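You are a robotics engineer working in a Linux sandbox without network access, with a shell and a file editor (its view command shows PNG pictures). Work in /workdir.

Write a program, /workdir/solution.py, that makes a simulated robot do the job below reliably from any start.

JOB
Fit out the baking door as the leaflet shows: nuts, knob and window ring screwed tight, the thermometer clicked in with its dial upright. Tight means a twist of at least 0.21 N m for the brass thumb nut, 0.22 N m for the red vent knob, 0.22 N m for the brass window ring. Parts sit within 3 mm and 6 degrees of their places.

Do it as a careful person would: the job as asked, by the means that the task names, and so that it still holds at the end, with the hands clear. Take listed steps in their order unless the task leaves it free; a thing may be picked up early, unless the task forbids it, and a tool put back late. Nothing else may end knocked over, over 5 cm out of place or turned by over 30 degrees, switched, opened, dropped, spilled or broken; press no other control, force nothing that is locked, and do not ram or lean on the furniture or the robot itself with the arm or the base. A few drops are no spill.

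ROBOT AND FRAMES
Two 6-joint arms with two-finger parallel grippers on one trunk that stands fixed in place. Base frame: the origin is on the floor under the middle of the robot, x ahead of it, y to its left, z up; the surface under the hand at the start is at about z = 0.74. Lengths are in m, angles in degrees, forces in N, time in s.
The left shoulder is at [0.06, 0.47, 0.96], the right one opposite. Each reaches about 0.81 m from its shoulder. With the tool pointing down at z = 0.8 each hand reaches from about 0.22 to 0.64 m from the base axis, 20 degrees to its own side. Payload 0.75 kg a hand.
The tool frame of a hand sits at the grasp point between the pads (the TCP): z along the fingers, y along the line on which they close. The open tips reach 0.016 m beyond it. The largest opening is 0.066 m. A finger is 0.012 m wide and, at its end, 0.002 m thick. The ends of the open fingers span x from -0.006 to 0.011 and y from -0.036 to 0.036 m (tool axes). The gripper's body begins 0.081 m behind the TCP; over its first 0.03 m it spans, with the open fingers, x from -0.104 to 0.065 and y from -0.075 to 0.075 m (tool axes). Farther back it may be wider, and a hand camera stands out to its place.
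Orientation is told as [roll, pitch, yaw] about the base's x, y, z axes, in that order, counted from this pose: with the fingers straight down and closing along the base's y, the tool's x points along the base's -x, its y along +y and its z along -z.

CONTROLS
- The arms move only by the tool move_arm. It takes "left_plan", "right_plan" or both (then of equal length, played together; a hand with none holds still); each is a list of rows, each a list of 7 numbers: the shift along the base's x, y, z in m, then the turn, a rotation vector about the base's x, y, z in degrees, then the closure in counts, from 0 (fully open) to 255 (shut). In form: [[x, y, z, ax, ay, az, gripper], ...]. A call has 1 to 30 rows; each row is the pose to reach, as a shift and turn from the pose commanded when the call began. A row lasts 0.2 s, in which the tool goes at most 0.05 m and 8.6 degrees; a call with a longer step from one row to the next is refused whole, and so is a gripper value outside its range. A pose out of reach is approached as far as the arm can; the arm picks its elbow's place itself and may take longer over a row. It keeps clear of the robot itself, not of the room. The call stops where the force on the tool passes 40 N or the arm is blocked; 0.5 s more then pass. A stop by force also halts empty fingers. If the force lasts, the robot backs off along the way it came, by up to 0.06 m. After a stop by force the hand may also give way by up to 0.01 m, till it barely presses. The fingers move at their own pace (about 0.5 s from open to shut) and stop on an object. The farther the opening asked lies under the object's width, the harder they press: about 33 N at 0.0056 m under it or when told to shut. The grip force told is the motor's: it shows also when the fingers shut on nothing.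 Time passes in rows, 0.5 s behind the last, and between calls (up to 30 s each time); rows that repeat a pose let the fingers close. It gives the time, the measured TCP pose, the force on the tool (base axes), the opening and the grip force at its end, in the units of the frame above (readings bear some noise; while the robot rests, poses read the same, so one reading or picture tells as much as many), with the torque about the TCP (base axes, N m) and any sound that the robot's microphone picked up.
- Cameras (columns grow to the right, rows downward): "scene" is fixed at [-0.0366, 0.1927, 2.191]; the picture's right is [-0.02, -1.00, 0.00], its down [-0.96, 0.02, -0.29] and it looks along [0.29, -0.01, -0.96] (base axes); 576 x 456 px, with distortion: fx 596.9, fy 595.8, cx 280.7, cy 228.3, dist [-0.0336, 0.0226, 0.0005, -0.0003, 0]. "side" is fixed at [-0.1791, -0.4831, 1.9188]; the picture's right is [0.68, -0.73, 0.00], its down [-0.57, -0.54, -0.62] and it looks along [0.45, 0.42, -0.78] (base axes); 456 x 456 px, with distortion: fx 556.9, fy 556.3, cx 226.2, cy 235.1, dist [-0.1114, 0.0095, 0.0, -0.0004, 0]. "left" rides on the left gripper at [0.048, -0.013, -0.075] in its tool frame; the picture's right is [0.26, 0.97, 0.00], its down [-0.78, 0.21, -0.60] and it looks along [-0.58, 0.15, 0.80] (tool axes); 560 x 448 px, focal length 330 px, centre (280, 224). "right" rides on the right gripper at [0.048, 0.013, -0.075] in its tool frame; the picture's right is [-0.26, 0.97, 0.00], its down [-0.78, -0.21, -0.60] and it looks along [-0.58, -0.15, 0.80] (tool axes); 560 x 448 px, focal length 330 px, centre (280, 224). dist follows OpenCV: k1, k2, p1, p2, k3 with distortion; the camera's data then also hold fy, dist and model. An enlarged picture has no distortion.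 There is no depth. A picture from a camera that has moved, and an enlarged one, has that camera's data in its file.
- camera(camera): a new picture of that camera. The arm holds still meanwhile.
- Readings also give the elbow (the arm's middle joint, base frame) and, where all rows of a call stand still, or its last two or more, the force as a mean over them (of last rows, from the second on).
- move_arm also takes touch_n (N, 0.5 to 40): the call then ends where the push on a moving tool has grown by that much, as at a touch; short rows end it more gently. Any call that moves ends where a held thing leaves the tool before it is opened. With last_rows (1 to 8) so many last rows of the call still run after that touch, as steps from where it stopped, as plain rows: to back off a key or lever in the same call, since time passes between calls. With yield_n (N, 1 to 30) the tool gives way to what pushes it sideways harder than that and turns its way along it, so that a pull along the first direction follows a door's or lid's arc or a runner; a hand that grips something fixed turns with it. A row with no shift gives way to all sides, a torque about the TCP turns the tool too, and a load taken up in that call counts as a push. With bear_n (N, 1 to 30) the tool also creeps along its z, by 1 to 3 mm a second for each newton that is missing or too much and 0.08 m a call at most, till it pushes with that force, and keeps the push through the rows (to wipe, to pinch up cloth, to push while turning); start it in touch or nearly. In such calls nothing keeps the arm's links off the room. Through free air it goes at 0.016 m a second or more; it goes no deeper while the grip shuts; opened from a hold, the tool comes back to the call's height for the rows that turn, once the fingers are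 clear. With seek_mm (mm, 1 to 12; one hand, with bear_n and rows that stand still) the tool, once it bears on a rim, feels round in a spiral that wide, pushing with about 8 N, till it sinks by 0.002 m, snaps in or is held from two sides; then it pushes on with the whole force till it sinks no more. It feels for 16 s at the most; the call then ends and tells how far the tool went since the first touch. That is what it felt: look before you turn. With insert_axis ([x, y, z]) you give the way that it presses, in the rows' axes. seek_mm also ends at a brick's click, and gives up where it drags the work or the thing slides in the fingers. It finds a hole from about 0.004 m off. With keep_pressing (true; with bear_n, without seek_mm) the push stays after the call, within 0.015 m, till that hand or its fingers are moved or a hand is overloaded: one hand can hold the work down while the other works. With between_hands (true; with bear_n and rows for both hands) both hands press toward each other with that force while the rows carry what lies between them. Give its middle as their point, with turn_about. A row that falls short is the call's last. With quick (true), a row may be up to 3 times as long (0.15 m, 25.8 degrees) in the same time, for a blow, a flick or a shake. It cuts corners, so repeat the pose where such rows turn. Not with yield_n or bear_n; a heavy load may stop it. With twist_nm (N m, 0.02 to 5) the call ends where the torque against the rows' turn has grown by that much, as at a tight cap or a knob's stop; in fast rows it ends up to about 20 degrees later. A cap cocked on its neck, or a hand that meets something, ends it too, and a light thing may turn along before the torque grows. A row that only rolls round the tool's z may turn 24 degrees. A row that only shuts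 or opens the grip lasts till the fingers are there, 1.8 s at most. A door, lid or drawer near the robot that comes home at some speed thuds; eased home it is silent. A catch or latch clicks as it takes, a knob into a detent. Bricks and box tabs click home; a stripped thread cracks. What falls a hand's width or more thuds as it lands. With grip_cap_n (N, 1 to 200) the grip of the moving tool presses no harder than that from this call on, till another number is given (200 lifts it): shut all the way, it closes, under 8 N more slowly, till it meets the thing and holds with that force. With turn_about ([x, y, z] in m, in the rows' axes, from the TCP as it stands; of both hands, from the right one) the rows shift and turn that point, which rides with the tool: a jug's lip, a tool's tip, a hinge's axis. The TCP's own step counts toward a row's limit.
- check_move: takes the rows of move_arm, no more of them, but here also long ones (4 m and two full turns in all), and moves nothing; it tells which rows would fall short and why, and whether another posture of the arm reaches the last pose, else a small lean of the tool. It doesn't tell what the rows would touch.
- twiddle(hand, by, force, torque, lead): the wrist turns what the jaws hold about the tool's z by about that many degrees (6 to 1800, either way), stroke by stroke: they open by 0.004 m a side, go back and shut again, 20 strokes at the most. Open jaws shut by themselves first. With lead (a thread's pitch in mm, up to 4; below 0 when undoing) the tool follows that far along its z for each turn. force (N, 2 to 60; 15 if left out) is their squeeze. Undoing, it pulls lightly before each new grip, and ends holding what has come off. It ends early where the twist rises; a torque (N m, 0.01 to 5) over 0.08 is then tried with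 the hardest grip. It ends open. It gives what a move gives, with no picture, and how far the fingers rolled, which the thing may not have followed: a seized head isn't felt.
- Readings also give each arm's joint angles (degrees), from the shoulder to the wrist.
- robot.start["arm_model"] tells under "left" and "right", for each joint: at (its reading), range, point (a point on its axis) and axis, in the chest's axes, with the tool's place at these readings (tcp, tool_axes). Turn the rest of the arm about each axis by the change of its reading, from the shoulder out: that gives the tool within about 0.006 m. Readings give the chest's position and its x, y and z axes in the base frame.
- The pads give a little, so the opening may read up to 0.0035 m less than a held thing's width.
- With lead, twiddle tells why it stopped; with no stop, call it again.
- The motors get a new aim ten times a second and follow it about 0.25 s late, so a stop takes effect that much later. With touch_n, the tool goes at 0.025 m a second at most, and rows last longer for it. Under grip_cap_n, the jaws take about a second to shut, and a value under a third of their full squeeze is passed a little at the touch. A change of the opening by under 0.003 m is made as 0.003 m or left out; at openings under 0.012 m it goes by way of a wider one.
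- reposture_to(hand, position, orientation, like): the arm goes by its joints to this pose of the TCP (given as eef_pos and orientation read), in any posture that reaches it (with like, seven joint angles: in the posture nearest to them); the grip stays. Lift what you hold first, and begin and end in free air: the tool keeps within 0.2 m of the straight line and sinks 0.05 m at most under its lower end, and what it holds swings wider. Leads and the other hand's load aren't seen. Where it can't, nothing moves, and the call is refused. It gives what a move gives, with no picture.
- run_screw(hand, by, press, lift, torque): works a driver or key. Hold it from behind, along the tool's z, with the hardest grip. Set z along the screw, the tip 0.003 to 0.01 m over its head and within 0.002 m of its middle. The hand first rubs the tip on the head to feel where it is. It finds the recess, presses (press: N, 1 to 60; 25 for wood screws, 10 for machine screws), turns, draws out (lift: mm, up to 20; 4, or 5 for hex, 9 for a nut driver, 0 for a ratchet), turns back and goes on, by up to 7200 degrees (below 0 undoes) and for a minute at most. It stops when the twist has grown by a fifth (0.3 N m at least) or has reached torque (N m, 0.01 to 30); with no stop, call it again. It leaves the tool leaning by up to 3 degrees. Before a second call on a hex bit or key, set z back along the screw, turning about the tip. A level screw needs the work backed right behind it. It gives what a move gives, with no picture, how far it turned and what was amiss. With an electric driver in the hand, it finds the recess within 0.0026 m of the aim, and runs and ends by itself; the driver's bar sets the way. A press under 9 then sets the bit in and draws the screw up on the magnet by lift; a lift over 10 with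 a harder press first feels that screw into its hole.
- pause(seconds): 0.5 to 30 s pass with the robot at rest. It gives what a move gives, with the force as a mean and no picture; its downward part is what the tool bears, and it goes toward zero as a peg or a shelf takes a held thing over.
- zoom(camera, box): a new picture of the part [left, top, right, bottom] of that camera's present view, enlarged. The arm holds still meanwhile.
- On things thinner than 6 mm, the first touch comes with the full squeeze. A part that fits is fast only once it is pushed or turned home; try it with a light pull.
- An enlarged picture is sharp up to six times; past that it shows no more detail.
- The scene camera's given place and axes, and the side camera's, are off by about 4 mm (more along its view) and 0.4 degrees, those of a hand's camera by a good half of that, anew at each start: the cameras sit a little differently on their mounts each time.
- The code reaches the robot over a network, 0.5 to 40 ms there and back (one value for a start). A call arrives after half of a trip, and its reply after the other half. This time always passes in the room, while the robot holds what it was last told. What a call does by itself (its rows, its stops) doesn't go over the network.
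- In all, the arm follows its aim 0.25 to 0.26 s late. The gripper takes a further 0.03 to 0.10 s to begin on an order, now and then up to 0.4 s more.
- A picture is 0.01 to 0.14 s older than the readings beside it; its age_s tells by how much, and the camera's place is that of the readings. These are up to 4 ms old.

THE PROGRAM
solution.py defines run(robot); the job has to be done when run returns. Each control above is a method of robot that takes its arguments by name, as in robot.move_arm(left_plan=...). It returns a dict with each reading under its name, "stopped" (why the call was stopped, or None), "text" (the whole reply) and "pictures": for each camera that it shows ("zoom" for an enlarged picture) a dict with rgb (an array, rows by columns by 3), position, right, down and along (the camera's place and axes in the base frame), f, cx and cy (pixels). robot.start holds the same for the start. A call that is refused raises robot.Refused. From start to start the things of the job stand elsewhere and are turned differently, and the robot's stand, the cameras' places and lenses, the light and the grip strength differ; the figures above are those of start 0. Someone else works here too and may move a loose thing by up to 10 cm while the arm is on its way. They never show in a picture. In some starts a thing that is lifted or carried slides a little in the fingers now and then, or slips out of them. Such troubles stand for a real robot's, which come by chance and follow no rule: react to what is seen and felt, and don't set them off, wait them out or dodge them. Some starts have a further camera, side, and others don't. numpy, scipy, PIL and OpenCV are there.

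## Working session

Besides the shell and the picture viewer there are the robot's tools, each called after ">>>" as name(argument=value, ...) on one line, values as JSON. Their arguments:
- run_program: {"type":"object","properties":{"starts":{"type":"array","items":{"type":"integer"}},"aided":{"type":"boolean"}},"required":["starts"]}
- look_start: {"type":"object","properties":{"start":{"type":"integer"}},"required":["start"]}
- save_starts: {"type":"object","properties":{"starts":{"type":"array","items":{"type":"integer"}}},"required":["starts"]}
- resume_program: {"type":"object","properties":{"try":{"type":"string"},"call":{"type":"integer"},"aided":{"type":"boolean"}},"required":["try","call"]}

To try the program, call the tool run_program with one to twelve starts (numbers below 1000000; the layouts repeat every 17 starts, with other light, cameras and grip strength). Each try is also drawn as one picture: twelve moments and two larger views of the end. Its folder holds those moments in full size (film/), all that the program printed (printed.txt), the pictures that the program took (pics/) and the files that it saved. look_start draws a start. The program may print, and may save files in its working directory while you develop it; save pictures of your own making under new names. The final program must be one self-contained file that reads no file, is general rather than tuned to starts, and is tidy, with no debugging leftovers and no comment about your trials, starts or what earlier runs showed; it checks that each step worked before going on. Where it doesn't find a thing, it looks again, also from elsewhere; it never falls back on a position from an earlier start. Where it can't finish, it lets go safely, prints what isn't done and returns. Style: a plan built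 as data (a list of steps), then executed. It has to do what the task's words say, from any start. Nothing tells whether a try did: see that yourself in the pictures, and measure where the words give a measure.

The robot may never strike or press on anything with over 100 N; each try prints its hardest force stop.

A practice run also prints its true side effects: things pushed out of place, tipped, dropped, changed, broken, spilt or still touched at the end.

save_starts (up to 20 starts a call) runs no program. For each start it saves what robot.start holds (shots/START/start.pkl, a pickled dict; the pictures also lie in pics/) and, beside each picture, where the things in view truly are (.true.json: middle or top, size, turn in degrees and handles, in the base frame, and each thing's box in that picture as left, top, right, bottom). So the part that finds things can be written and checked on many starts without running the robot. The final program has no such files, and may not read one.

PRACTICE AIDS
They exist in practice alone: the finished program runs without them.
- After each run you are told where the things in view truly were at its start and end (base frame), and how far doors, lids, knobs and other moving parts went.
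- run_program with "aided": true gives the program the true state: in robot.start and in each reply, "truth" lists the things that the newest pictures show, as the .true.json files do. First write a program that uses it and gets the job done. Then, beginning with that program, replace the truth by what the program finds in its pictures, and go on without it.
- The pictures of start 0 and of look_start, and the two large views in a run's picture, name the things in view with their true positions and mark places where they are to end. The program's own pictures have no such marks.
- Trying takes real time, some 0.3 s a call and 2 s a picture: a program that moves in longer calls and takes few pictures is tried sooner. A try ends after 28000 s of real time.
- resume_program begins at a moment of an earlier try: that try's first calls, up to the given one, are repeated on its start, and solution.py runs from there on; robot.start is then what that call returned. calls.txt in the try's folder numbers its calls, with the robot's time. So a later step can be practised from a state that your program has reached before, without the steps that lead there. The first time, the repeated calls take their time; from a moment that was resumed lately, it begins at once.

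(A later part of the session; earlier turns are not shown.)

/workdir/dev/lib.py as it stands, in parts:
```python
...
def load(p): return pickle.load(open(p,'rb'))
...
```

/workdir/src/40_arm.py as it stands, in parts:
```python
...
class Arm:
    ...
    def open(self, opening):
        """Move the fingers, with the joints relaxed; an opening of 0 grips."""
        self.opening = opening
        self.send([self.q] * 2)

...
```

```bash
cd /workdir && for s in 015_start38 015_start40 015_start42 015_start43 015_start44 015_start45 015_start47 015_start48 015_start50 015_start54 013_start3 013_start5; do echo "--- $s"; sed -n '/===== fit thermometer 0/,/===== turn/p' runs/$s/dev.txt | grep -E "take|put|lowered|TROUBLE" | cut -c1-100 | awk '{ $1=$1; $2=""; print }' | sed 's/thermometer//; s/miss.*//' | tr '\n' ';' | cut -c1-700; echo; done
```

```text
--- 015_start38
[317  take  left 270 90 90 [458.84 309.99 767. ] tilt 90;[326  put [-132.98 97.02 59. ] yaw 135 tilt 90;[336  lowered -1.1 ;[338  take  left 270 40 0 [256.77 184.35 799. ] tilt 90;[346  put [80. 65. 4.] yaw -30 tilt 0;[372  lowered 11.9 ;[396  lowered 15.4 ;[420  lowered 11.6 ;[444  lowered 13.0 ;[446  TROUBLE the  does not go in ['fit', 'fetch', 'put'];[446  put [-132.5 95.73 58.58] yaw 135 tilt 90;[456  lowered 0.1 ;[473  take  left 270 48 0 [252.97 186.4 799. ] tilt 90;[483  put [80. 65. 4.] yaw -30 tilt 0;[505  lowered 10.7 ;

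--- 015_start40
[332  take  left 270 32 0 [267.16 581.22 742.35] tilt 64;[360  take  left 270 48 0 [261.77 567.87 767. ] tilt 90;[369  put [80. 65. 4.] yaw -30 tilt 0;[395  lowered 12.0 ;[398  TROUBLE the left arm is held up ['fit', 'fetch', 'put', 'glide', 'drive'];[398  put [-128.21 481.08 26.4 ] yaw 125 tilt 92;[408  lowered 0.4 ;[426  take  left 270 48 0 [266.68 570.62 767. ] tilt 90;[437  put [80. 65. 4.] yaw -29 tilt 0;[461  lowered 10.4 ;

--- 015_start42
[349  take  left 270 90 90 [252.74 444.96 767. ] tilt 90;[357  put [-132.98 97.02 59. ] yaw 135 tilt 90;[367  lowered 0.5 ;[369  take  left 270 40 0 [260.28 191.72 799. ] tilt 90;[377  put [80. 65. 4.] yaw -45 tilt 0;[398  lowered 15.7 ;[419  lowered 15.3 ;[443  lowered 16.2 ;[467  lowered 18.5 ;[469  TROUBLE the  does not go in ['fit', 'fetch', 'put'];[469  put [-137.36 104.58 57.91] yaw 138 tilt 90;[479  lowered -0.1 ;[496  take  left 270 48 0 [257.32 198.62 799. ] tilt 90;[504  put [80. 65. 4.] yaw -30 tilt 0;[527  lowered 16.3 ;[530  TROUBLE the left arm is held up ['fit', 'fetch', 'put', 'glide', 'drive'];[530  put [-133.21 103.52 60.22] yaw 138 tilt 92;[541  lowered -0.8 ;[559  take  l

--- 015_start43
[380  take  left 270 56 0 [426.75 381.14 767. ] tilt 90;[384  take  left 270 88 0 [424.44 383.75 766.97] tilt 90;[392  put [-87.98 142.98 59. ] yaw 45 tilt 90;[402  lowered -0.8 ;[404  take  left 270 48 0 [308.71 234.9 799. ] tilt 90;[414  put [80. 65. 4.] yaw -30 tilt 0;[439  lowered 18.5 ;[463  lowered 17.4 ;[466  TROUBLE the left arm is held up ['fit', 'fetch', 'put', 'glide', 'drive'];[466  put [-91.29 141.88 58.69] yaw 45 tilt 90;[475  lowered -1.5 ;[492  take  left 270 56 0 [307.17 229.78 799. ] tilt 90;[500  put [80. 65. 4.] yaw -29 tilt 0;[521  lowered 18.6 ;[543  lowered 19.2 ;[568  lowered 18.3 ;[570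  TROUBLE the left arm stopped in row 6 (left hand): the force on the tool passed i

--- 015_start44
[377  take  left 270 32 0 [380.71 554.69 742.35] tilt 64;[405  take  left 270 48 0 [372.67 544.51 767. ] tilt 90;[415  put [80. 65. 4.] yaw -30 tilt 0;[437  lowered 17.6 ;[461  lowered 17.4 ;[485  lowered 17.4 ;[509  lowered 17.6 ;[511  TROUBLE the  does not go in ['fit', 'fetch', 'put'];[511  put [-37.44 514.98 25.2 ] yaw 88 tilt 91;[518  TROUBLE the left arm stopped in row 7 (left hand): the force on the tool passed its limit;[518  put [-37.44 514.98 25.2 ] yaw 88 tilt 91;[520  TROUBLE the left arm fell short ['recover', 'put', 'hover', 'travel', 'swing', 'drive', 's;[520  put [-37.44 514.98 25.2 ] yaw 88 tilt 91;[521  TROUBLE the left arm fell short ['recover', 'put', 'hover', 'travel', '

--- 015_start45
[249  take  left 0 16 0 [453.12 488.39 746. ] tilt 0;[257  put [80. 65. 4.] yaw -30 tilt 0;[279  lowered 14.4 ;[303  lowered 13.2 ;[307  TROUBLE the left arm cannot reach that far ['fit', 'fetch', 'put', 'settle', 'glide', 'sol;[307  put [-32.43 395.57 5.73] yaw -0 tilt 1;[322  lowered 0.3 ;[339  take  left 0 16 0 [456.33 487.71 746. ] tilt 0;[347  put [80. 65. 4.] yaw -30 tilt 0;[373  lowered 16.3 ;[376  TROUBLE the left arm is held up ['fit', 'fetch', 'put', 'glide', 'drive'];[376  put [-31.38 397.1 5.99] yaw 0 tilt 2;[394  lowered 0.7 ;[411  take  left 0 16 0 [454.57 489.83 746. ] tilt 0;[420  put [80. 65. 4.] yaw -30 tilt 0;[444  lowered 14.4 ;[447  TROUBLE the left arm is held up ['fit'

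--- 015_start47
[212  take  left 270 90 90 [315.87 304.4 767. ] tilt 90;[221  put [-87.98 97.02 59. ] yaw 135 tilt 90;[231  lowered -0.1 ;[233  take  left 270 40 0 [307.97 80.05 799. ] tilt 90;[241  put [80. 65. 4.] yaw -0 tilt 0;[242  TROUBLE the left arm stopped in row 6 (left hand): the held thing left the tool; the comma;[257  take  left 270 40 0 [305.43 85.66 799. ] tilt 90;[265  put [80. 65. 4.] yaw -0 tilt 0;[288  lowered 16.6 ;[291  TROUBLE the left arm is held up ['fit', 'fetch', 'put', 'glide', 'drive'];[291  put [-90.16 101.48 58.31] yaw 136 tilt 90;[300  lowered 1.0 ;[319  take  left 270 40 0 [296.26 95.37 799. ] tilt 90;[326  put [80. 65. 4.] yaw -0 tilt 0;[346  lowered 15.2 ;[349  TROUBLE the 

--- 015_start48
[385  take  left 270 56 0 [332.17 489.23 767. ] tilt 90;[396  put [80. 65. 4.] yaw -15 tilt 0;[421  lowered 18.7 ;[445  lowered 18.7 ;[448  TROUBLE the left arm is held up ['fit', 'fetch', 'put', 'glide', 'drive'];[448  put [-110.56 340.44 26.86] yaw 9 tilt 90;[457  lowered -4.2 ;[476  take  left 270 56 0 [333.52 485.02 767. ] tilt 90;[484  put [80. 65. 4.] yaw -15 tilt 0;[509  lowered 18.6 ;[511  TROUBLE the left arm stopped in row 6 (left hand): the force on the tool passed its limit;[511  put [-108.19 336.95 27.24] yaw 7 tilt 90;[512  TROUBLE the left arm stopped in row 5 (left hand): the force on the tool passed its limit;[512  put [-108.19 336.95 27.24] yaw 7 tilt 90;[522  lowered 0.0 ;

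--- 015_start50
[495  take  left 270 90 90 [388.51 408.8 767. ] tilt 90;[505  put [-132.98 97.02 59. ] yaw 135 tilt 90;[514  lowered 0.3 ;[516  take  left 270 40 0 [254.44 187.82 799. ] tilt 90;[524  put [80. 65. 4.] yaw -30 tilt 0;[549  lowered 17.6 ;[552  TROUBLE the left arm is held up ['fit', 'fetch', 'put', 'glide', 'drive'];[552  put [-133.03 96.5 58.71] yaw 135 tilt 90;[563  lowered 1.2 ;[580  take  left 270 40 0 [253.71 189.14 799. ] tilt 90;[588  put [80. 65. 4.] yaw -44 tilt 0;[614  lowered 17.6 ;[637  lowered 18.4 ;[661  lowered 17.1 ;[664  TROUBLE the left arm is held up ['fit', 'fetch', 'put', 'glide', 'drive'];[664  put [-131.45 98.95 58.81] yaw 134 tilt 90;[673  lowered 1.1 ;[690  take  left 

--- 015_start54
[305  take  left 270 90 90 [379.27 437.76 767. ] tilt 90;[315  put [-132.98 97.02 59. ] yaw 135 tilt 90;[325  lowered -1.8 ;[327  take  left 270 40 0 [258.63 175.05 799. ] tilt 90;[335  put [80. 65. 4.] yaw -45 tilt 0;[362  lowered 11.5 ;[365  TROUBLE the left arm is held up ['fit', 'fetch', 'put', 'glide', 'drive'];[365  put [-123.63 89.42 60.07] yaw 136 tilt 91;[375  lowered -1.2 ;[392  take  left 270 40 0 [260.37 172.2 799. ] tilt 90;[400  put [80. 65. 4.] yaw -45 tilt 0;[427  lowered 9.5 ;

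--- 013_start3
[445  take  left 270 90 90 [380.96 446.09 767. ] tilt 90;[455  put [-132.98 97.02 59. ] yaw 135 tilt 90;[464  lowered -1.6 ;[467  take  left 270 40 0 [258.6 183.17 799. ] tilt 90;[470  TROUBLE the  is not where it was;[484  take  left 270 40 0 [280.97 161.52 799. ] tilt 90;[492  put [80. 65. 4.] yaw -45 tilt 0;[515  lowered 8.4 ;[568  TROUBLE the left arm stopped in row 3 (left hand): the force on the tool passed its limit;[609  TROUBLE the left arm stopped in row 5 (left hand): the force on the tool passed its limit;[651  TROUBLE the left arm stopped in row 5 (left hand): the force on the tool passed its limit;

--- 013_start5
[772  take  left 270 88 0 [406.46 666.26 767. ] tilt 90;[781  put [-87.98 142.98 59. ] yaw 45 tilt 90;[790  lowered -2.1 ;[793  take  left 270 48 0 [312.68 243.7 799. ] tilt 90;[802  put [80. 65. 4.] yaw -45 tilt 0;[824  lowered 8.5 ;[834  TROUBLE the dial cannot be read;[877  TROUBLE the dial cannot be read;[918  TROUBLE the left arm stopped in row 3 (left hand): the force on the tool passed its limit;
```

View /workdir/runs/015_start43/film.png

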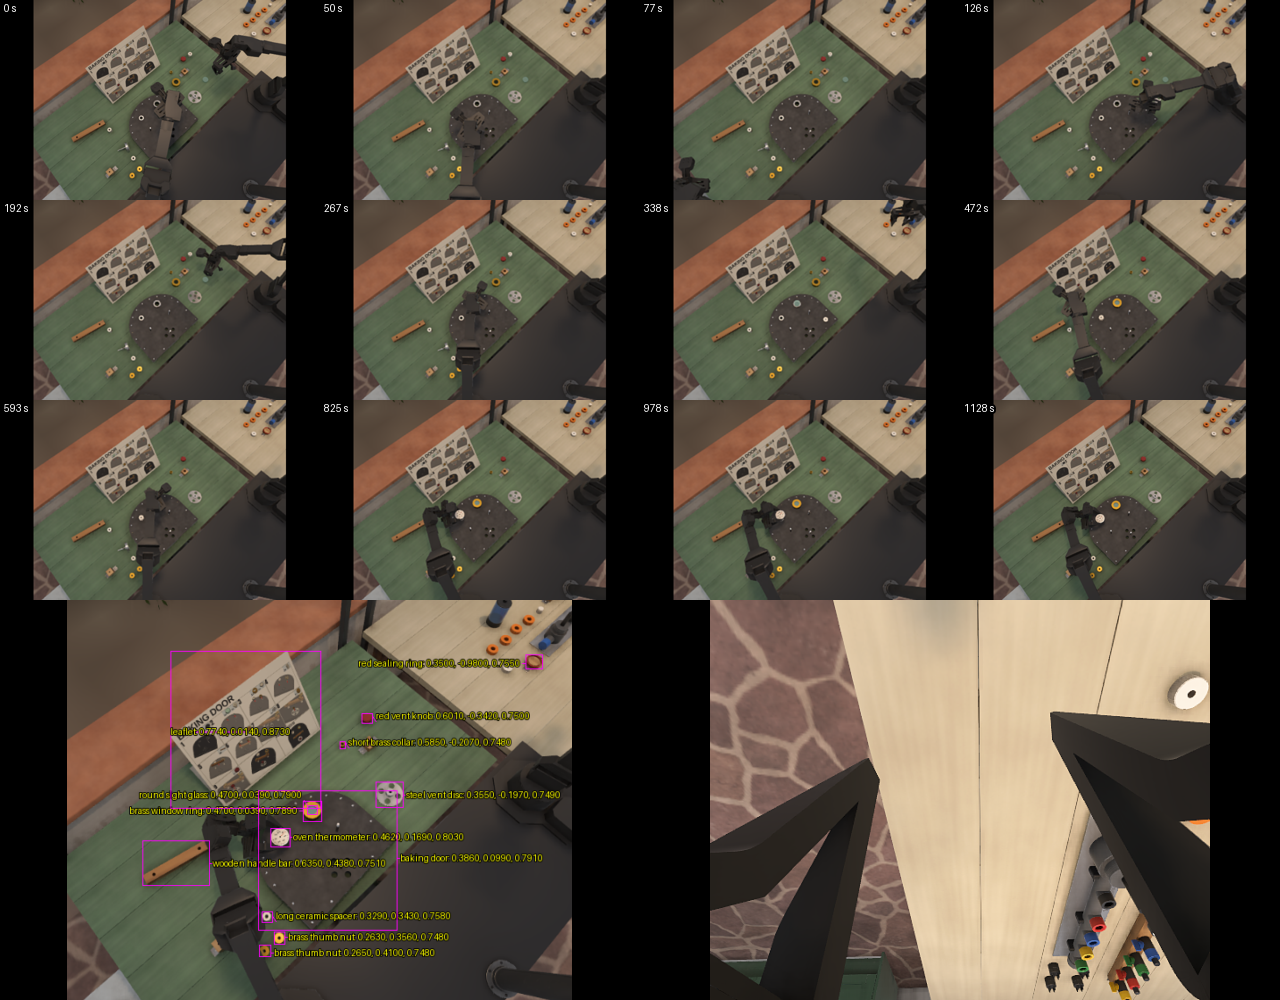

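```bash
cd /workdir && sed -n '/put \[80. 65.  4.\]/,/===== turn/p' runs/013_start5/dev.txt | grep -E "slide|press|lowered|seated|open|shut" | cut -c1-175 | head -16; echo; sed -n '/^\[461 /,/===== fit left spacer 0/p' runs/015_start40/dev.txt | grep -vE "glide|swing" | cut -c1-175 | head -60
```

```text
[814 1453]   slide [ 0.1 -0.1 -4. ] went [ 0.15  0.4  -3.33 -0.    0.16  0.04] F [-1.   0.7  3.6]
[815 1454]   slide [ 0.11 -0.3  -4.  ] went [ 0.58  0.99 -1.66  0.11 -0.02  0.11] F [-3.3  2.4  4. ]
[816 1454]   slide [-0.19 -0.85 -4.  ] went [ 0.29 -0.   -5.61 -0.   -0.11  0.04] F [2.7 0.3 3.5]
[817 1456]   slide [ -0.4   -0.85 -15.  ] went [ -0.09   0.52 -12.27   0.03   0.26   0.04] F [-0.3  2.7  5.9]
[818 1457]   slide [ -0.21  -1.12 -15.  ] went [-0.92 -1.88 -4.09 -0.42  0.58  0.46] F [-11.7   9.5  17.5]
[819 1459]   press 3 went [-0.34  0.07 -5.    0.11 -0.15  0.35] F [ 9.1 -5.8  8.7]
[821 1460]   slide [ 0.88  0.29 -6.46] went [-0.   0.  -0.2 -0.   0.  -0. ] F [ 6.5  1.1 10.9]
[822 1462]   press 6 went [-1.27 -0.41 -6.92  0.55 -0.96 -0.11] F [ 9.1 -7.4 12.8]
[824 1464]   slide [ 1.06  0.44 -4.  ] went [-0.25 -0.04 -0.2  -0.08  0.06  0.19] F [1.5 1.5 8.5]
[824 1464] lowered 8.5 miss [ 2.42  1.02 -8.47] [ 0.56  0.73 -1.55]
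[828 1467] locate sight_seated thermometer share 0.48 n 41 sc 0.55 d [-0.7   0.01 -0.73  0.02  0.08 -0.  ] tilt 0.1 T [(array([79., 66., 43.]), 57.0, 1)]
[828 1467] seated thermometer True 7.7
[834 1485] locate sight_seated thermometer share 0.25 n 36 sc 0.62 d [-0.01  0.68  2.12 -0.01 -0.15  0.  ] tilt 0.2 T [(array([79., 66., 43.]), 57.0, 1)]
[834 1485] seated thermometer False 7.7
[854 1516] locate sight_seated thermometer share 0.59 n 85 sc 0.53 d [-0.69 -0.02 -0.27  0.05 -0.11  0.01] tilt 0.1 T [(array([79., 66., 43.]), 57.0, 1)]
[854 1516] seated thermometer True 7.5

[461 843]   slide [-0.19 -0.54 -4.  ] went [ 0.1 -0.  -0.   0.  -0.   0. ] F [ 3.7 -1.6  9. ]
[461 843] lowered 10.4 miss [ -0.48  -1.08 -10.44] [-0.28  1.87 -0.24]
[462 844]   open 66 w 65.5 0.1 went [-0.48  1.34 -1.57  0.24  0.02 -0.16]
[464 846] door left True [ 0.44 -0.32  0.42  0.03  0.14 -0.02]
[465 846] locate sight_seated thermometer share 0.75 n 74 sc 0.48 d [ 0.09  0.64  0.8  -0.12  0.05 -0.01] tilt 0.1 T [(array([79., 67., 47.]), 57.0, 1)]
[465 846] seated thermometer True 11.2
[467 853] door left True [ 0.49 -0.46 -0.14  0.    0.06  0.09]
[468 853] locate sight_seated thermometer share 0.65 n 97 sc 0.59 d [ 0.66  0.7  -0.6  -0.16 -0.06  0.  ] tilt 0.2 T [(array([79., 67., 47.]), 57.0, 1)]
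[468 853] seated thermometer True 10.6
[468 853] ===== turn upright thermometer 0 real 3407
[468 853] turning left 125 0 325
[472 863] door left True [-0.41 -0.03  0.48  0.16  0.07  0.06]
[473 863] locate sight_seated thermometer share 0.57 n 82 sc 0.55 d [-0.55  1.31  0.29 -0.01  0.09  0.  ] tilt 0.1 T [(array([79., 67., 47.]), 57.0, 1)]
[473 863] seated thermometer True 10.9
[474 863] needle -91.40170233151707
[476 867]   settle [ 0.88 -0.05 -0.68] [0.14 0.13 0.02] q [ -36.   40.   72.   -3.   69. -162.]
[477 869]   slide [  0.44  -0.03 -17.18] went [  1.05   0.57 -17.53  -0.12  -0.02  -0.04] F [ 2.2 -1.9  4. ]
[478 870]   slide [-0.09 -0.31 -1.15] went [-0.4   0.18 -2.1   0.16  0.12 -0.  ] F [-1.3  0.2  2.9]
[478 870]   turn 146.1
[479 871]   open 0 w 52.8 29.0 went [-0.01 -0.08 -0.12 -0.06  0.08  0.  ]
[479 871]   grip_at 0 off [ 0.71  0.21 -1.07] [ 0.16 -0.05  0.06]
[481 876]   open 66 w 65.8 0.1 went [ 0.2  -0.11  0.11 -0.03 -0.09 -0.1 ]
[482 876] needle 123.26955852001397
[483 876]   open 66 w 65.8 0.1 went [-0.41  0.11 -0.02 -0.05 -0.02 -0.01]
[484 878] ===== click thermometer 0 real 3492
[484 878] turning left 125 0 325
[487 886] door left True [-0.16 -0.34 -0.05  0.09  0.08 -0.  ]
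[488 886] locate sight_seated thermometer share 0.64 n 91 sc 0.56 d [ 0.51  0.61  1.06  0.04 -0.05  0.02] tilt 0.1 T [(array([80., 66., 47.]), -88.0, 1)]
[488 886] seated thermometer True 12.0
[495 899]   settle [-0.76  0.52 -1.16] [0.11 0.12 0.  ] q [ -35.   39.   72.   -3.   69. -162.]
[496 901]   press 2 went [-1.11  0.88 -4.82  0.34  0.38 -0.01] F [0.4 0.7 2.8]
[497 902]   press 2 went [-0.8   0.3  -2.32  0.18  0.26  0.  ] F [-7.   4.6  4.1]
[498 904]   press 5 went [-0.09 -0.02 -0.08  0.05 -0.08 -0.  ] F [-0.1  1.  13.2]
[499 906]   press 9 went [-0.1   0.2  -0.2  -0.01 -0.    0.1 ] F [ 5.1 -3.4 16.1]
[500 908]   press 13 went [-1.51  1.77 -6.83  0.41  0.45 -0.02] F [ 2.4 -0.3 13.4]
[501 910]   TEXT move_arm None |  | ['heard: snap']
[501 910]   press 17 went [ 0.08  0.26 -2.8  -0.01  0.    0.08] F [ 8.5 -6.7 24.5]
[502 910]   open 34 w 33.8 0.2 went [-0.88  0.14  1.18  0.11  0.2  -0.08]
[503 912] ===== turn upright thermometer 0 real 3638
[503 912] turning left 125 0 325
[506 916] door left True [-0.23  0.    0.05  0.07  0.13  0.04]
[507 916] locate sight_seated thermometer share 0.59 n 85 sc 0.54 d [-0.5   0.74  0.95 -0.04  0.06 -0.  ] tilt 0.1 T [(array([79., 66., 37.]), -88.0, 1)]
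[507 916] seated thermometer True 0.9
[508 916] needle 123.39121898806347
[508 916] ===== fit left spacer 0 real 3661
```

```bash
cd /workdir && for s in 34 38 40 42 43 44 47 48 50 54; do echo "--- $s $(grep -m1 -h 'turning' runs/015_start$s/dev.txt)"; sed -n '/===== screw window ring 0/,/===== survey/p' runs/015_start$s/dev.txt | grep -E "twist_by|tightened|seated w" | sed -E 's/.*twist_by ([0-9]+) [0-9.]+ at ([-0-9.]+) twist ([^ ]+).*/\1@\2:\3/; s/.*tightened ([-0-9.]+).*/TIGHT \1/; s/.*seated window ring (.*)/seat \1/; s/.*share.*//' | sed -E 's/\.[0-9]:/:/; s/:0\./:./' | tr '\n' ' ' | cut -c1-900; echo; done
```

```text
--- 34 [169 323] turning left 120 0 325
 seat True 6.9 110@110:.05 110@219:.08 106@324:.052 110@109:.105 110@219:.089 106@324:.071 110@109:.067 110@218:.076 107@324:.023 110@109:.16 110@120:None 4@119:.249 4@119:.139 4@119:.089 4@119:.049 4@119:.1 110@122:None 4@122:.39 4@122:.37 4@122:.359 4@122:.369 4@122:.329 4@122:.33 4@122:.332 4@122:.332 4@122:.342 4@122:.332 4@122:.341 4@122:.33 4@122:.32 4@122:.29 4@122:.3 4@122:.28 4@122:.29 4@122:.3 4@122:.29 4@122:.25 4@122:.24 4@123:.27 4@123:.28 4@123:.31 4@123:.24 4@123:.25 4@123:.25 4@123:.26 4@123:.26 4@123:.22 4@123:.21 4@123:.2 4@123:.36 4@123:.36 4@123:.35 4@123:.4 4@123:.341 4@123:.331 4@123:.34 4@123:.33 4@123:.351 4@123:.332 4@123:.301 4@123:.301 4@123:.311 4@123:.252 4@123:.264 4@123:.274 4@123:.285 4@123:.305 4@123:.295 4@123:.275 4@123:.285 4@123:.285 4@123:.305 4@123:.325 4@123:.285 4@123:.325 4@123:.315 4@123:.315 4@123:.265 4@123:.285 4@123:.324 4@123:.282 4@123:.27

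--- 38 [166 305] turning left 355 12 80
 seat True 6.5 80@79:.023 80@79:-0.047 80@80:.003 80@80:.044 80@80:-0.04 80@80:-0.049 80@8:None 4@12:-0.035 4@15:-0.001 4@19:-0.032 4@23:.098 57@79:.081 80@79:.095 80@12:None 4@16:.0 4@20:.022 4@23:.022 4@27:.014 52@79:.074 80@13:None 4@17:.018 4@20:.015 4@24:-0.005 4@27:.017 52@78:.13 80@79:.059 80@10:None 4@14:.074 4@18:-0.001 4@21:.002 4@25:-0.021 54@79:.071 80@79:.102 80@14:None 4@17:.045 4@21:-0.057 4@24:.05 4@28:.038 52@78:.319 4@1:.53 4@4:.48 TIGHT 3.9  seat True 2.1 

--- 40 [162 314] turning left 355 12 80
 seat True 6.5 80@79:.048 80@79:-0.037 80@79:.051 80@14:None 4@17:-0.004 4@20:.021 4@23:.071 4@26:.098 53@79:.096 80@80:-0.09 80@80:-0.008 80@79:-0.005 80@80:-0.033 80@1:None 4@5:.036 4@8:.035 4@12:.055 4@15:.051 64@79:.045 80@7:None 4@11:-0.072 4@14:.006 4@18:.049 4@21:.002 58@68:None 4@72:-0.072 4@75:.074 4@3:.083 4@5:.097 74@7:None 4@9:.114 4@12:.1 4@15:.08 4@18:.083 61@79:.019 80@-1:None 4@2:.016 4@5:.039 4@9:.041 4@12:.028 68@79:.05 80@78:.134 80@77:.52 4@1:.78 TIGHT 3.8  seat True 2.2 

--- 42 [170 340] turning left 350 12 75
 seat True 6.4 75@9:None 4@12:-0.013 4@15:.07 4@18:.043 4@21:.012 53@74:.035 75@73:.064 75@75:-0.052 75@3:None 4@5:.08 4@8:.073 4@11:.069 4@14:.003 61@73:.066 75@74:.116 75@74:.033 75@7:None 4@10:-0.002 4@13:-0.03 4@17:.022 4@19:.062 55@73:.087 75@74:.018 75@74:.02 75@8:None 4@11:.095 4@14:.107 4@18:.006 4@21:.05 54@74:.058 75@74:-0.002 75@0:None 4@3:.009 4@7:-0.003 4@9:.089 4@12:.099 62@73:.112 75@74:.068 75@74:-0.019 75@0:None 4@4:-0.047 4@6:.074 4@9:.115 4@12:.069 62@38:None 4@39:.393 4@40:.538 4@41:.54 TIGHT 3.8  seat True 1.8 

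--- 43 [219 454] turning left 0 12 95
 seat True 6.5 95@1:None 4@4:.015 4@8:-0.051 4@11:-0.007 4@14:.054 80@93:.074 95@18:None 4@21:.064 4@24:.085 4@27:.02 4@30:.076 64@93:.097 95@0:None 4@3:.103 4@6:.048 4@9:.102 4@13:.005 82@94:.082 95@1:None 4@4:.062 4@8:.101 4@11:.118 4@15:.026 80@94:.001 95@0:None 4@3:.098 4@6:.111 4@9:.048 4@12:.067 83@93:.145 95@94:.016 95@10:None 4@14:-0.033 4@17:.013 4@20:.02 4@24:-0.036 70@94:-0.038 95@2:None 4@6:.015 4@10:-0.042 4@14:.006 4@18:.006 77@94:.072 95@95:-0.072 95@94:.075 95@2:None 4@6:.006 4@8:.101 4@12:-0.082 4@16:.019 79@94:.049 95@0:None 4@3:.111 4@6:.071 4@9:.068 4@13:.013 82@37:None 4@38:.468 4@38:.51 TIGHT 3.7  seat True 1.3 

--- 44 [169 323] turning right 85 12 80
 seat True 6.6 80@80:.002 80@80:-0.1 80@79:.054 80@79:-0.013 80@12:None 4@15:.023 4@18:.106 4@21:.071 4@24:.089 56@78:.135 80@9:None 4@12:.074 4@15:.026 4@18:.05 4@21:-0.008 58@78:.065 80@9:None 4@12:.107 4@14:.103 4@17:.065 4@20:.09 60@78:.086 80@13:None 4@16:.102 4@19:.057 4@22:.071 4@25:.07 55@79:-0.019 80@9:None 4@12:-0.078 4@16:-0.025 4@20:.009 4@23:.047 57@78:.124 80@8:None 4@11:.101 4@13:.099 4@16:.061 4@19:.103 61@78:.128 80@7:None 4@10:.095 4@13:.1 4@17:.069 4@20:.075 60@79:.091 80@79:.007 80@11:None 4@14:.054 4@17:.067 4@20:.007 4@23:.04 57@78:.112 80@77:.638 4@2:.328 4@3:.923 4@4:.905 TIGHT 3.9  seat True 2.4 

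--- 47 [157 303] turning right 205 0 325
 seat True 6.8 110@109:.085 110@218:.056 106@324:.053 110@109:.066 110@218:.023 106@324:.015 110@109:.069 110@218:.061 106@324:.064 110@109:.177 4@112:.32 4@114:.439 4@116:.518 TIGHT 3.8  seat True 2.3 

--- 48 [224 435] turning left 5 12 95
 seat True 6.2 95@18:None 4@21:.053 4@24:.065 4@27:.056 4@30:.015 64@94:.027 95@93:.162 4@3:-0.067 4@6:.015 4@9:-0.01 4@12:.123 82@94:.051 95@0:None 4@3:-0.018 4@7:-0.105 4@9:.135 4@12:.023 82@93:.161 4@3:-0.016 4@7:.122 4@11:.031 4@14:.073 80@94:.012 95@94:.118 95@95:-0.089 95@11:None 4@15:-0.031 4@18:.077 4@21:.036 4@25:-0.025 70@93:.127  seat True 3.0 95@95:-0.058 95@94:.126 95@94:.07 95@92:.493 4@2:.408 4@4:.695 4@4:.957 TIGHT 1.3 

--- 50 [316 526] turning left 350 12 75
 seat True 6.8 75@2:None 4@4:.163 4@7:.1 4@9:.126 4@12:.101 4@14:.165 4@16:.089 4@19:.084 4@21:.119 4@24:.091 51@73:.16 4@3:-0.017 4@5:.112 4@8:.113 4@10:.13 64@73:.096 75@73:.03 75@9:None 4@12:.013 4@15:.024 4@18:.026 4@21:.076 53@74:.045 75@73:.108 75@7:None 4@10:.111 4@13:.069 4@15:.09 4@18:.047 56@74:.09 75@74:-0.023 75@74:.052 75@74:.032 75@74:.135 75@2:None 4@6:.08 4@9:.077 4@12:.023 4@15:.127 59@74:.039 75@74:.128 75@74:.086 75@74:.049 75@73:.482 4@2:.42 TIGHT 3.9  seat True 2.1 

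--- 54 [186 355] turning left 5 12 100
 seat True 6.3 100@99:.022 100@7:None 4@10:.025 4@13:.058 4@16:.078 4@19:.065 80@99:.047 100@99:-0.033 100@99:.03 100@99:.123 100@0:None 4@3:.092 4@6:.055 4@9:.05 4@12:.068 88@98:.105 100@100:-0.018 100@100:.027 100@99:.004 100@100:-0.055 100@98:.28 4@2:.478 4@4:.417 4@7:.383 4@10:.305 4@13:.165 4@16:.479 4@17:.694 TIGHT 3.9 
```

```bash
cd /workdir && grep -h "heard" runs/015_start*/dev.txt | sed 's/.*heard/heard/' | sort | uniq -c; sed -n '/===== screw window ring 0/,/===== survey/p' runs/015_start34/dev.txt | sed -n '27,52p' | cut -c1-200; echo ...;  sed -n '/===== screw window ring 0/,/===== survey/p' runs/015_start34/dev.txt | grep -nE "grip_at|tightened|seated w|turn |TROUBLE|=====" | cut -c1-150 | head -30
```

```text
      3 heard: snap']
[197 393]   twist_by 110 0 at 109.4 twist 0.067 raw 0.07 lead 0.58 off [-0.23  0.   -1.41] F [-1.9  1.8  1.9] w 55.4 z 780.7
[198 396]   twist_by 110 0 at 218.4 twist 0.076 raw 0.08 lead 0.82 off [-0.99 -0.   -1.33] F [ 1.7 -0.6 -1. ] w 55.4 z 780.3
[199 398]   twist_by 107 0 at 324.4 twist 0.023 raw 0.02 lead 0.56 off [-0.62  0.   -1.06] F [ 2.2 -1.  -0.2] w 55.4 z 779.9
[200 399]   open 66 w 66.0 0.1 went [ 0.2 -0.3  1.4  0.   0.  -0.3]
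[204 405]   glide l z 800.5 miss [ 0.94  0.4  -0.32 -0.03 -0.13  0.16] w 66.0
[205 407]   open 0 w 54.5 33.4 went [ 0.4   0.8  -0.2   0.06 -0.08 -0.  ]
[205 407]   grip_at 0 off [ 0.64 -0.27  0.12] [-0.09 -0.05  0.16]
[206 414]   twist_by 110 0 at 109.3 twist 0.16 raw 0.16 lead 0.92 off [ 0.27  0.   -0.18] F [ 2.  -2.7 -0.6] w 54.5 z 779.5
[207 415]   TEXT move_arm stopped in row 4 (left hand): the torque grew by the amount asked; the commanded pose is now the measured one |  | ['stopped in row 4 (left hand): the torque grew by the amou
[207 415]   twist_by 110 0 at 120.3 twist None raw -0.80 lead 0.00 off [0.69 0.   0.1 ] F [ 5.  -1.9  1.3] w 54.7 z 779.2
[208 416]   twist_by 4 0 at 119.8 twist 0.249 raw 0.25 lead 4.49 off [ 0.69 -0.    0.14] F [ 0.2 -0.8  2.9] w 54.5 z 779.1
[209 416]   twist_by 4 0 at 119.9 twist 0.139 raw 0.14 lead 3.90 off [ 0.69 -0.    0.14] F [ 0.3 -1.   2.5] w 54.5 z 779.1
[210 417]   twist_by 4 0 at 119.9 twist 0.089 raw 0.09 lead 4.00 off [ 0.69 -0.    0.14] F [ 0.4 -0.4  1.8] w 54.5 z 779.1
[211 418]   twist_by 4 0 at 119.9 twist 0.049 raw 0.05 lead 3.94 off [ 0.67 -0.    0.14] F [ 0.8 -1.9  0.9] w 54.5 z 779.1
[212 418]   twist_by 4 0 at 119.9 twist 0.1 raw 0.10 lead 4.00 off [0.67 0.   0.14] F [ 1.3 -1.1  1.5] w 54.5 z 779.1
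[213 420]   TEXT move_arm stopped in row 2 (left hand): the torque grew by the amount asked; the commanded pose is now the measured one |  | ['stopped in row 2 (left hand): the torque grew by the amou
[213 420]   twist_by 110 0 at 122.6 twist None raw -0.63 lead 0.00 off [0.39 0.   0.14] F [-2.5  2.8 -0.3] w 54.7 z 779.1
[214 420]   twist_by 4 0 at 122.5 twist 0.39 raw 0.39 lead 4.10 off [0.39 0.   0.15] F [-6.1  3.4  2.5] w 54.5 z 779.1
[215 421]   twist_by 4 0 at 122.6 twist 0.37 raw 0.37 lead 3.84 off [ 0.48 -0.    0.15] F [-6.1  3.6  1.3] w 54.5 z 779.1
[216 422]   twist_by 4 0 at 122.6 twist 0.359 raw 0.36 lead 4.01 off [0.38 0.   0.15] F [-8.9  6.7  1.6] w 54.5 z 779.1
[217 422]   twist_by 4 0 at 122.6 twist 0.369 raw 0.37 lead 4.00 off [0.38 0.   0.15] F [-8.6  6.6  1. ] w 54.5 z 779.1
[218 423]   twist_by 4 0 at 122.6 twist 0.329 raw 0.33 lead 3.99 off [ 0.48 -0.    0.15] F [-9.   6.9  1.1] w 54.5 z 779.1
[219 424]   twist_by 4 0 at 122.7 twist 0.33 raw 0.33 lead 3.90 off [ 0.48 -0.    0.05] F [ 0.8 -2.9  3.7] w 54.5 z 779.1
[220 425]   twist_by 4 0 at 122.7 twist 0.332 raw 0.33 lead 3.99 off [ 0.47 -0.    0.05] F [ 3.5 -3.8  3.8] w 54.5 z 779.1
[221 425]   twist_by 4 0 at 122.7 twist 0.332 raw 0.33 lead 4.00 off [ 0.47 -0.    0.05] F [ 3.  -3.1  5. ] w 54.5 z 779.1
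[222 426]   twist_by 4 0 at 122.7 twist 0.342 raw 0.34 lead 4.00 off [0.47 0.   0.05] F [ 3.2 -3.6  4.4] w 54.5 z 779.1
...
1:[169 323] ===== screw window ring 0 real 1208
7:[174 332] locate sight_seated window ring share 0.77 n 174 sc 0.47 d [ 0.53 -0.44  0.31 -0.07 -0.07  0.  ] tilt 0.1 T [(array([ 80., -65.,  53.]), 1
8:[174 332] seated window ring True 6.9
13:[179 342]   grip_at 0 off [-0.98  0.4   0.35] [ 0.13 -0.02  0.46]
19:[187 363]   grip_at 0 off [-0.83 -0.2   2.18] [-0.07  0.09  0.46]
26:[196 385]   grip_at 0 off [-0.54  0.36 -0.61] [ 0.24  0.18 -0.14]
33:[205 407]   grip_at 0 off [ 0.64 -0.27  0.12] [-0.09 -0.05  0.16]
2918:[3087 2559] tightened 3.8 (0.42, np.float64(0.0069140991444544))
2922:[3092 2563] locate sight_seated window ring share 0.75 n 162 sc 0.46 d [-0.36 -0.23 -0.35  0.04 -0.01 -0.01] tilt 0.0 T [(array([ 80., -65.,  48.
2923:[3092 2563] seated window ring True 2.7
2927:[3096 2566] locate sight_seated window ring share 0.70 n 159 sc 0.41 d [-1.41  0.66  1.26  0.    0.04  0.  ] tilt 0.0 T [(array([ 80., -65.,  48.
2928:[3096 2566] seated window ring True 4.0
2931:[3099 2571] locate sight_seated window ring share 0.75 n 172 sc 0.54 d [-0.97 -0.99 -0.69  0.18 -0.2  -0.  ] tilt 0.3 T [(array([ 80., -65.,  48.
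2932:[3099 2571] seated window ring True 3.3
2935:[3103 2581] locate sight_seated window ring share 0.76 n 174 sc 0.50 d [-0.01  1.01 -0.03 -0.18  0.01 -0.  ] tilt 0.2 T [(array([ 80., -65.,  48.
2936:[3103 2581] seated window ring True 3.3
2941:[3108 2595] locate sight_seated window ring share 0.75 n 169 sc 0.50 d [ 0.38 -0.54 -0.89 -0.04 -0.02  0.02] tilt 0.0 T [(array([ 80., -65.,  48.
2942:[3108 2595] seated window ring True 2.4
2947:[3112 2601]   turn -1467.1
2949:[3115 2609]   grip_at 293 off [ 0.19  0.12 -0.7 ] [ 0.38  0.28 -0.47]
2951:[3116 2614] TROUBLE the left arm stopped in row 20 (left hand): the held thing left the tool; the commanded pose is now the measured one ['screw'
2952:[3116 2614] ===== screw window ring 1 real 15261
2963:[3138 2644] locate sight_seated window ring share 0.79 n 179 sc 0.46 d [ 0.01 -0.35 -0.15 -0.05  0.01  0.01] tilt 0.0 T [(array([ 77., -68.,  48.
2964:[3138 2644] seated window ring True 2.2
2972:[3146 2656]   grip_at 0 off [ 0.18 -0.08 -1.7 ] [ 0.03 -0.06  0.22]
2993:[3163 2669] tightened 0.0 (0.42, np.float64(0.002216486993938612))
2996:[3166 2672] ===== survey 0 real 15450
```

```bash
cd /workdir && sed -n '/===== screw left thumb nut 0/,/===== survey/p' runs/015_start38/dev.txt | grep -vE "glide|open|TEXT" | cut -c1-150 | sed -E 's/raw [-0-9.]+ //; s/ +/ /g'| head -60; sed -n '/===== fit right thumb nut 0/,/===== fit right thumb nut 1/p' runs/015_start38/dev.txt | cut -c1-250
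```

```text
[669 1104] ===== screw left thumb nut 0 real 4591
[669 1104] turning left 120 0 325
[671 1112] swing l 1 q [ -42. 23. 93. -2. 65. -164.] miss [-0.44 0.65 -0.02 0.2 -0.09 0.19]
[672 1112] door left True [ 0.66 -0.65 0.26 0.04 0.01 0.03]
[673 1112] locate sight_seated thumb nut share 0.76 n 96 sc 0.66 d [ 0.41 -0.56 0.9 -0.06 -0.09 0. ] tilt 0.1 T [(array([-15., 75., 105.]), -148.
[673 1112] seated left thumb nut True 9.3
[679 1124] settle [0.69 0.62 1.53] [-0.11 0.04 0.31] q [ -43. 24. 93. -2. 64. -165.]
[680 1125] slide [ 0.35 0.31 -11.97] went [ 1.38 0.28 -12.03 -0.1 -0.03 -0.05] F [ 1.7 -1. 4. ]
[681 1126] slide [-0.34 0.17 -1.44] went [-0.79 0.5 -1.21 0.08 0.05 -0. ] F [ 1.7 -1.6 4.2]
[682 1128] grip_at 0 off [ 0.01 -0.47 0.13] [-0.09 0.02 0.37]
[683 1132] twist_by 110 1.5 at 110.2 twist 0.0 lead 0.18 off [-0.51 -0. -0.27] F [ 1.8 -0.5 4. ] w 29.2 z 839.3
[684 1135] twist_by 110 1.5 at 219.7 twist 0.028 lead 0.46 off [-0.05 0. -0.18] F [ 0.6 -0.1 0.2] w 29.2 z 838.9
[685 1138] twist_by 105 1.5 at 324.7 twist -0.015 lead 0.36 off [-0.16 -0. -0.41] F [ 1.7 -1.2 1.6] w 29.2 z 838.5
[690 1145] grip_at 0 off [-0.87 -0.1 0.56] [ 0.09 0.13 -0.02]
[691 1152] twist_by 110 1.5 at 109.8 twist 0.021 lead 0.24 off [-1.31 0. 0.03] F [-5.4 4.2 4.1] w 28.4 z 838.1
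[692 1156] twist_by 110 0 at 219.2 twist 0.078 lead 0.54 off [-1.38 0. 0.34] F [1.4 0.9 0.2] w 28.4 z 837.8
[693 1160] twist_by 106 0 at 324.8 twist 0.009 lead 0.21 off [-1.35 0. 0.23] F [ 8. -7.3 0. ] w 28.4 z 837.4
[699 1171] grip_at 0 off [ 0.43 0.02 -0.52] [-0.08 0.02 0.08]
[700 1176] twist_by 110 0 at 110.0 twist 0.003 lead 0.01 off [ 0.88 0. -0.81] F [ 3. -2.8 0.4] w 28.4 z 837.0
[701 1181] twist_by 110 0 at 219.6 twist 0.071 lead 0.53 off [ 0.76 -0. -0.73] F [-2.4 2.2 0.4] w 28.4 z 836.6
[702 1184] twist_by 105 0 at 324.2 twist 0.058 lead 0.91 off [ 0.6 0. -1.15] F [ 1.5 -0.5 7. ] w 28.4 z 836.3
[709 1195] grip_at 0 off [ 0.79 -0.21 -1.42] [-0.18 -0.17 -0.22]
[710 1201] twist_by 110 0 at 109.3 twist 0.043 lead 0.42 off [ 0.33 0. -1.41] F [ 4.8 -3.5 -0.5] w 28.9 z 835.9
[711 1205] twist_by 110 0 at 218.7 twist 0.033 lead 0.80 off [ 0.79 0. -1.73] F [-0.4 -0.4 -0.4] w 28.6 z 835.5
[712 1207] twist_by 106 0 at 324.4 twist 0.116 lead 0.72 off [ 0.38 0. -1.74] F [-2.6 2.5 4.1] w 28.6 z 835.1
[718 1218] grip_at 0 off [ 0.04 -0.2 -1.51] [ 0.18 -0.19 -0.21]
[719 1224] twist_by 110 0 at 109.3 twist 0.031 lead 0.52 off [-0. 0. -1.9] F [-1. 0.8 0.8] w 29.2 z 834.8
[720 1227] twist_by 110 0 at 218.4 twist 0.074 lead 1.02 off [ 0.31 -0. -1.91] F [ 3.9 -3.2 4.6] w 29.2 z 834.4
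[721 1230] twist_by 107 0 at 324.7 twist -0.009 lead 0.40 off [ 0.22 -0. -1.93] F [ 0.8 -0.4 2.2] w 29.2 z 834.0
[728 1241] grip_at 0 off [-0.64 -0.14 0.64] [ 0.15 0.04 -0.01]
[729 1250] twist_by 110 0 at 109.4 twist 0.072 lead 0.69 off [-0.55 0. -0.06] F [ 1.9 -1.2 5.6] w 29.2 z 833.6
[730 1254] twist_by 110 0 at 219.0 twist 0.044 lead 0.30 off [-0.7 0. 0.22] F [ 0.5 -1.7 0.2] w 29.2 z 833.3
[731 1256] twist_by 106 0 at 324.4 twist 0.03 lead 0.68 off [-0.56 0. 0.12] F [ 1.8 -1.3 0.1] w 29.2 z 832.9
[737 1266] grip_at 0 off [ 1.72 0.28 -0.64] [-0.1 -0.13 -0. ]
[738 1271] twist_by 110 0 at 109.5 twist -0.022 lead 0.37 off [ 1.47 -0. -0.91] F [ 3.2 -3.3 -0.7] w 28.9 z 832.5
[739 1276] twist_by 110 0 at 219.1 twist 0.043 lead 0.37 off [ 1.95 -0. -1.09] F [-1.4 0.1 0.5] w 28.9 z 832.1
[740 1280] twist_by 106 0 at 262.6 twist None lead 0.00 off [ 3.13 -0. -1.21] F [-3.6 2.6 1.3] w 28.4 z 831.8
[745 1289] grip_at 0 off [-0.07 -0.23 -1.74] [-0.4 0.71 -2.58]
[746 1290] twist_by 4 0 at -1.5 twist 0.305 lead 2.90 off [-0.12 -0. -1.74] F [ 3.5 -2.5 9.9] w 28.6 z 831.6
[747 1290] twist_by 4 0 at -0.4 twist 0.335 lead 2.89 off [-0.13 -0. -1.75] F [ 3.8 -3. 9.8] w 28.6 z 831.6
[748 1291] twist_by 4 0 at 0.6 twist 0.326 lead 3.01 off [-0.13 0. -1.74] F [ 2.7 -3.3 10.3] w 28.6 z 831.6
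[748 1291] tightened 7.7 (0.32, np.float64(0.009277193346671653))
[751 1294] ===== survey 0 real 5945
[761 1304] ===== fit right thumb nut 0 real 5987
[761 1304] take thumb nut left 180 8 0 [231.96 558.06 740.  ] tilt 0
[763 1316]   swing l 1 q [  24.  -13.  142.    2.   60. -161.] miss [ 1.49  0.61  0.66 -0.17 -0.02 -0.13]
[764 1318]   glide l z 814.2 miss [ 2.13 -0.71 -1.9  -0.1   0.13 -0.33] w 65.9
[765 1318] locate sight_loose thumb nut share 0.84 n 107 sc 0.47 d [-0.43  0.25  1.03  0.01 -0.   -0.  ] tilt 0.0 T [(array([-15.,  75.,  98.]), 169.0, 0), (array([-160.,  471.,    8.]), 145.0, 0)]
[766 1319] TROUBLE the left arm fell short ['fit', 'fetch', 'take', 'straddle', 'settle', 'glide', 'drive', 'send', 'follow']
[766 1319] ===== fit right thumb nut 1 real 6029
```

```bash
cd /workdir && python3 - <<'E'
import pickle,glob
seen=set()
for f in sorted(glob.glob('runs/01[35]_start*/raw.pkl')):
    for n,name,k,r,t in pickle.load(open(f,'rb')):
        if 'reach' in t or 'short' in t or 'itself' in t:
            l=[x for x in t.split('\n') if 'reach' in x or 'short' in x or 'itself' in x]
            h=[a[:-5] for a in k if a.endswith('_plan')][0]
            print(f[5:17],n,r[h+'_eef_pos'],r[h+'_orientation'],r[h+'_joint angles'],k[h+'_plan'][-1][:6],l[0][:420])
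E
sed -n '/===== fit right spacer 0/,/===== fit right spacer 1/p' runs/015_start54/dev.txt | grep -vE "glide|swing" | cut -c1-200 | head -24
```

```text
015_start38/ 766 [0.2339, 0.5579, 0.7866] [0.9, -8.4, -175.7] [-24.8, 5.7, 0.0, 147.8, -3.5, 34.7, 162.7] [-0.001062, -0.000558, -0.032995, 0.211008, 0.089058, -0.215284] left hand out of reach, approached as far as the arm can: row 4 (row 4: the arm would meet the robot's body; short by 0.005 m and 0.0 degrees)
015_start38/ 789 [0.2327, 0.5577, 0.7882] [1.1, -8.4, -176.2] [-24.9, 5.2, 0.0, 147.9, -3.4, 35.1, 161.9] [-0.002167, 0.001439, -0.033125, 0.209208, 0.089801, 0.458206] left hand out of reach, approached as far as the arm can: row 3 (row 3: the arm would meet the robot's body; short by 0.005 m and 0.0 degrees)
015_start38/ 811 [0.2342, 0.5596, 0.784] [0.7, -8.7, -175.8] [-24.7, 6.5, 0.0, 147.5, -4.2, 34.4, 163.2] [-0.002082, 0.001368, -0.032941, 0.20951, 0.09961, 0.441859] left hand out of reach, approached as far as the arm can: row 4 (row 4: the arm would meet the robot's body; short by 0.004 m and 0.0 degrees)
015_start38/ 834 [0.2324, 0.5582, 0.7859] [0.9, -9.0, -175.8] [-24.7, 6.0, 0.0, 147.6, -4.0, 35.2, 163.0] [-0.001385, 0.000883, -0.032998, 0.211704, 0.086558, 0.125221] left hand out of reach, approached as far as the arm can: row 3 (row 3: the arm would meet the robot's body; short by 0.004 m and 0.0 degrees)
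015_start44/ 520 [0.4193, 0.5522, 0.9035] [-7.3, 57.8, -5.6] [-9.8, 46.6, 0.0, 65.6, -7.0, 125.5, -12.3] [-0.004105, -0.002531, -0.012602, -0.426881, 3.350641, 0.11315] left hand out of reach, approached as far as the arm can: row 2 (row 2: joint 5 at its end (1 is at the shoulder); short by 0.005 m and 1.0 degrees)
015_start44/ 521 [0.4184, 0.5521, 0.8994] [-7.6, 58.4, -5.8] [-9.8, 47.2, 0.0, 65.8, -7.1, 125.4, -12.3] [0.001825, 0.001777, 0.002913, -0.127716, 1.563994, 0.229516] left hand out of reach, approached as far as the arm can: row 2 (row 2: joint 5 at its end (1 is at the shoulder); short by 0.008 m and 1.0 degrees)
[504 944] ===== fit right spacer 0 real 3732
[504 944] take spacer right 90 8 0 [ 523.92 -253.91  740.  ] tilt 0
[510 961] locate sight_loose spacer share 0.28 n 35 sc 0.50 d [ 0.14 -5.96 -0.02 -0.01 -0.05  0.01] tilt 0.0 T [(array([-15.,  75.,  50.]), -159.0, 0), (array([319., 277.,  18.]), -126.0, 0)]
[511 961] locate sight_loose spacer share 0.26 n 19 sc 0.60 d [ -5.97 -30.01   0.02  -0.    -0.    -0.  ] tilt 0.0 T [(array([-15.,  75.,  50.]), -159.0, 0), (array([319., 277.,  18.]), -126.0, 0)]
[514 966] locate sight_loose spacer share 0.32 n 40 sc 0.60 d [-13.66  -4.74  -0.01   0.    -0.01  -0.  ] tilt 0.0 T [(array([-15.,  75.,  50.]), -159.0, 0), (array([319., 277.,  18.]), -126.0, 0)]
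[516 971] locate sight_loose spacer share 0.29 n 35 sc 0.56 d [ -6.4  -34.37   0.01   0.     0.    -0.  ] tilt 0.0 T [(array([-15.,  75.,  50.]), -159.0, 0), (array([319., 277.,  18.]), -126.0, 0)]
[519 980] locate sight_loose spacer share 0.33 n 42 sc 0.58 d [ -5.93 -22.49   0.02  -0.01  -0.01   0.  ] tilt 0.0 T [(array([-15.,  75.,  50.]), -159.0, 0), (array([319., 277.,  18.]), -126.0, 0)]
[528 986] search spacer
[535 1005] take spacer left 285 24 0 [350.72 501.44 740.  ] tilt 0
[538 1014] locate sight_loose spacer share 0.19 n 21 sc 0.59 d [-5.3   1.58 -0.14 -0.01  0.01 -0.  ] tilt 0.0 T [(array([-15.,  75.,  50.]), -159.0, 0), (array([319., 277.,  18.]), -126.0, 0)]
[539 1014] locate sight_loose spacer share 0.35 n 28 sc 0.65 d [-5.24 15.73 -0.18  0.    0.    0.  ] tilt 0.0 T [(array([-15.,  75.,  50.]), -159.0, 0), (array([319., 277.,  18.]), -126.0, 0)]
[542 1022] locate sight_loose spacer share 0.24 n 30 sc 0.58 d [-17.08  -0.86   0.01   0.02  -0.    -0.  ] tilt 0.0 T [(array([-15.,  75.,  50.]), -159.0, 0), (array([319., 277.,  18.]), -126.0, 0)]
[544 1027] locate sight_loose spacer share 0.19 n 24 sc 0.18 d [ -0.83 -14.86   0.01   0.01   0.01  -0.  ] tilt 0.0 T [(array([-15.,  75.,  50.]), -159.0, 0), (array([319., 277.,  18.]), -126.0, 0)]
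[547 1037] locate sight_loose spacer share 0.26 n 31 sc 0.47 d [ 14.17 -23.8    0.02  -0.     0.01  -0.  ] tilt 0.0 T [(array([-15.,  75.,  50.]), -159.0, 0), (array([319., 277.,  18.]), -126.0, 0)]
[556 1042] take spacer right 90 8 0 [ 524.   -253.31  740.  ] tilt 0
[560 1055] locate sight_loose spacer share 0.35 n 44 sc 0.47 d [ 0.24 -6.9  -0.12 -0.   -0.    0.  ] tilt 0.0 T [(array([-15.,  75.,  50.]), -159.0, 0), (array([319., 277.,  18.]), -126.0, 0)]
[561 1055] locate sight_loose spacer share 0.37 n 46 sc 0.45 d [ 0.07 -6.85 -0.    0.    0.01 -0.  ] tilt 0.0 T [(array([-15.,  75.,  50.]), -159.0, 0), (array([319., 277.,  18.]), -126.0, 0)]
[564 1062] locate sight_loose spacer share 0.36 n 45 sc 0.65 d [-0.3  -2.91 -0.1   0.01 -0.01  0.  ] tilt 0.0 T [(array([-15.,  75.,  50.]), -159.0, 0), (array([319., 277.,  18.]), -126.0, 0)]
[566 1067] locate sight_loose spacer share 0.29 n 34 sc 0.68 d [ -6.22 -35.23   0.04   0.    -0.     0.  ] tilt 0.0 T [(array([-15.,  75.,  50.]), -159.0, 0), (array([319., 277.,  18.]), -126.0, 0)]
[569 1076] locate sight_loose spacer share 0.25 n 32 sc 0.63 d [ -6.01 -23.15  -0.03   0.01  -0.02  -0.  ] tilt 0.0 T [(array([-15.,  75.,  50.]), -159.0, 0), (array([319., 277.,  18.]), -126.0, 0)]
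[578 1082] search spacer
[585 1101] take spacer left 285 8 0 [348.96 501.78 740.  ] tilt 0
[588 1108] locate sight_loose spacer share 0.18 n 23 sc 0.65 d [-2.43 -2.2   0.05  0.   -0.   -0.  ] tilt 0.0 T [(array([-15.,  75.,  50.]), -159.0, 0), (array([319., 277.,  18.]), -126.0, 0)]
[589 1108] locate sight_loose spacer share 0.29 n 36 sc 0.58 d [-2.33 -2.12  0.15 -0.   -0.   -0.  ] tilt 0.0 T [(array([-15.,  75.,  50.]), -159.0, 0), (array([319., 277.,  18.]), -126.0, 0)]
```

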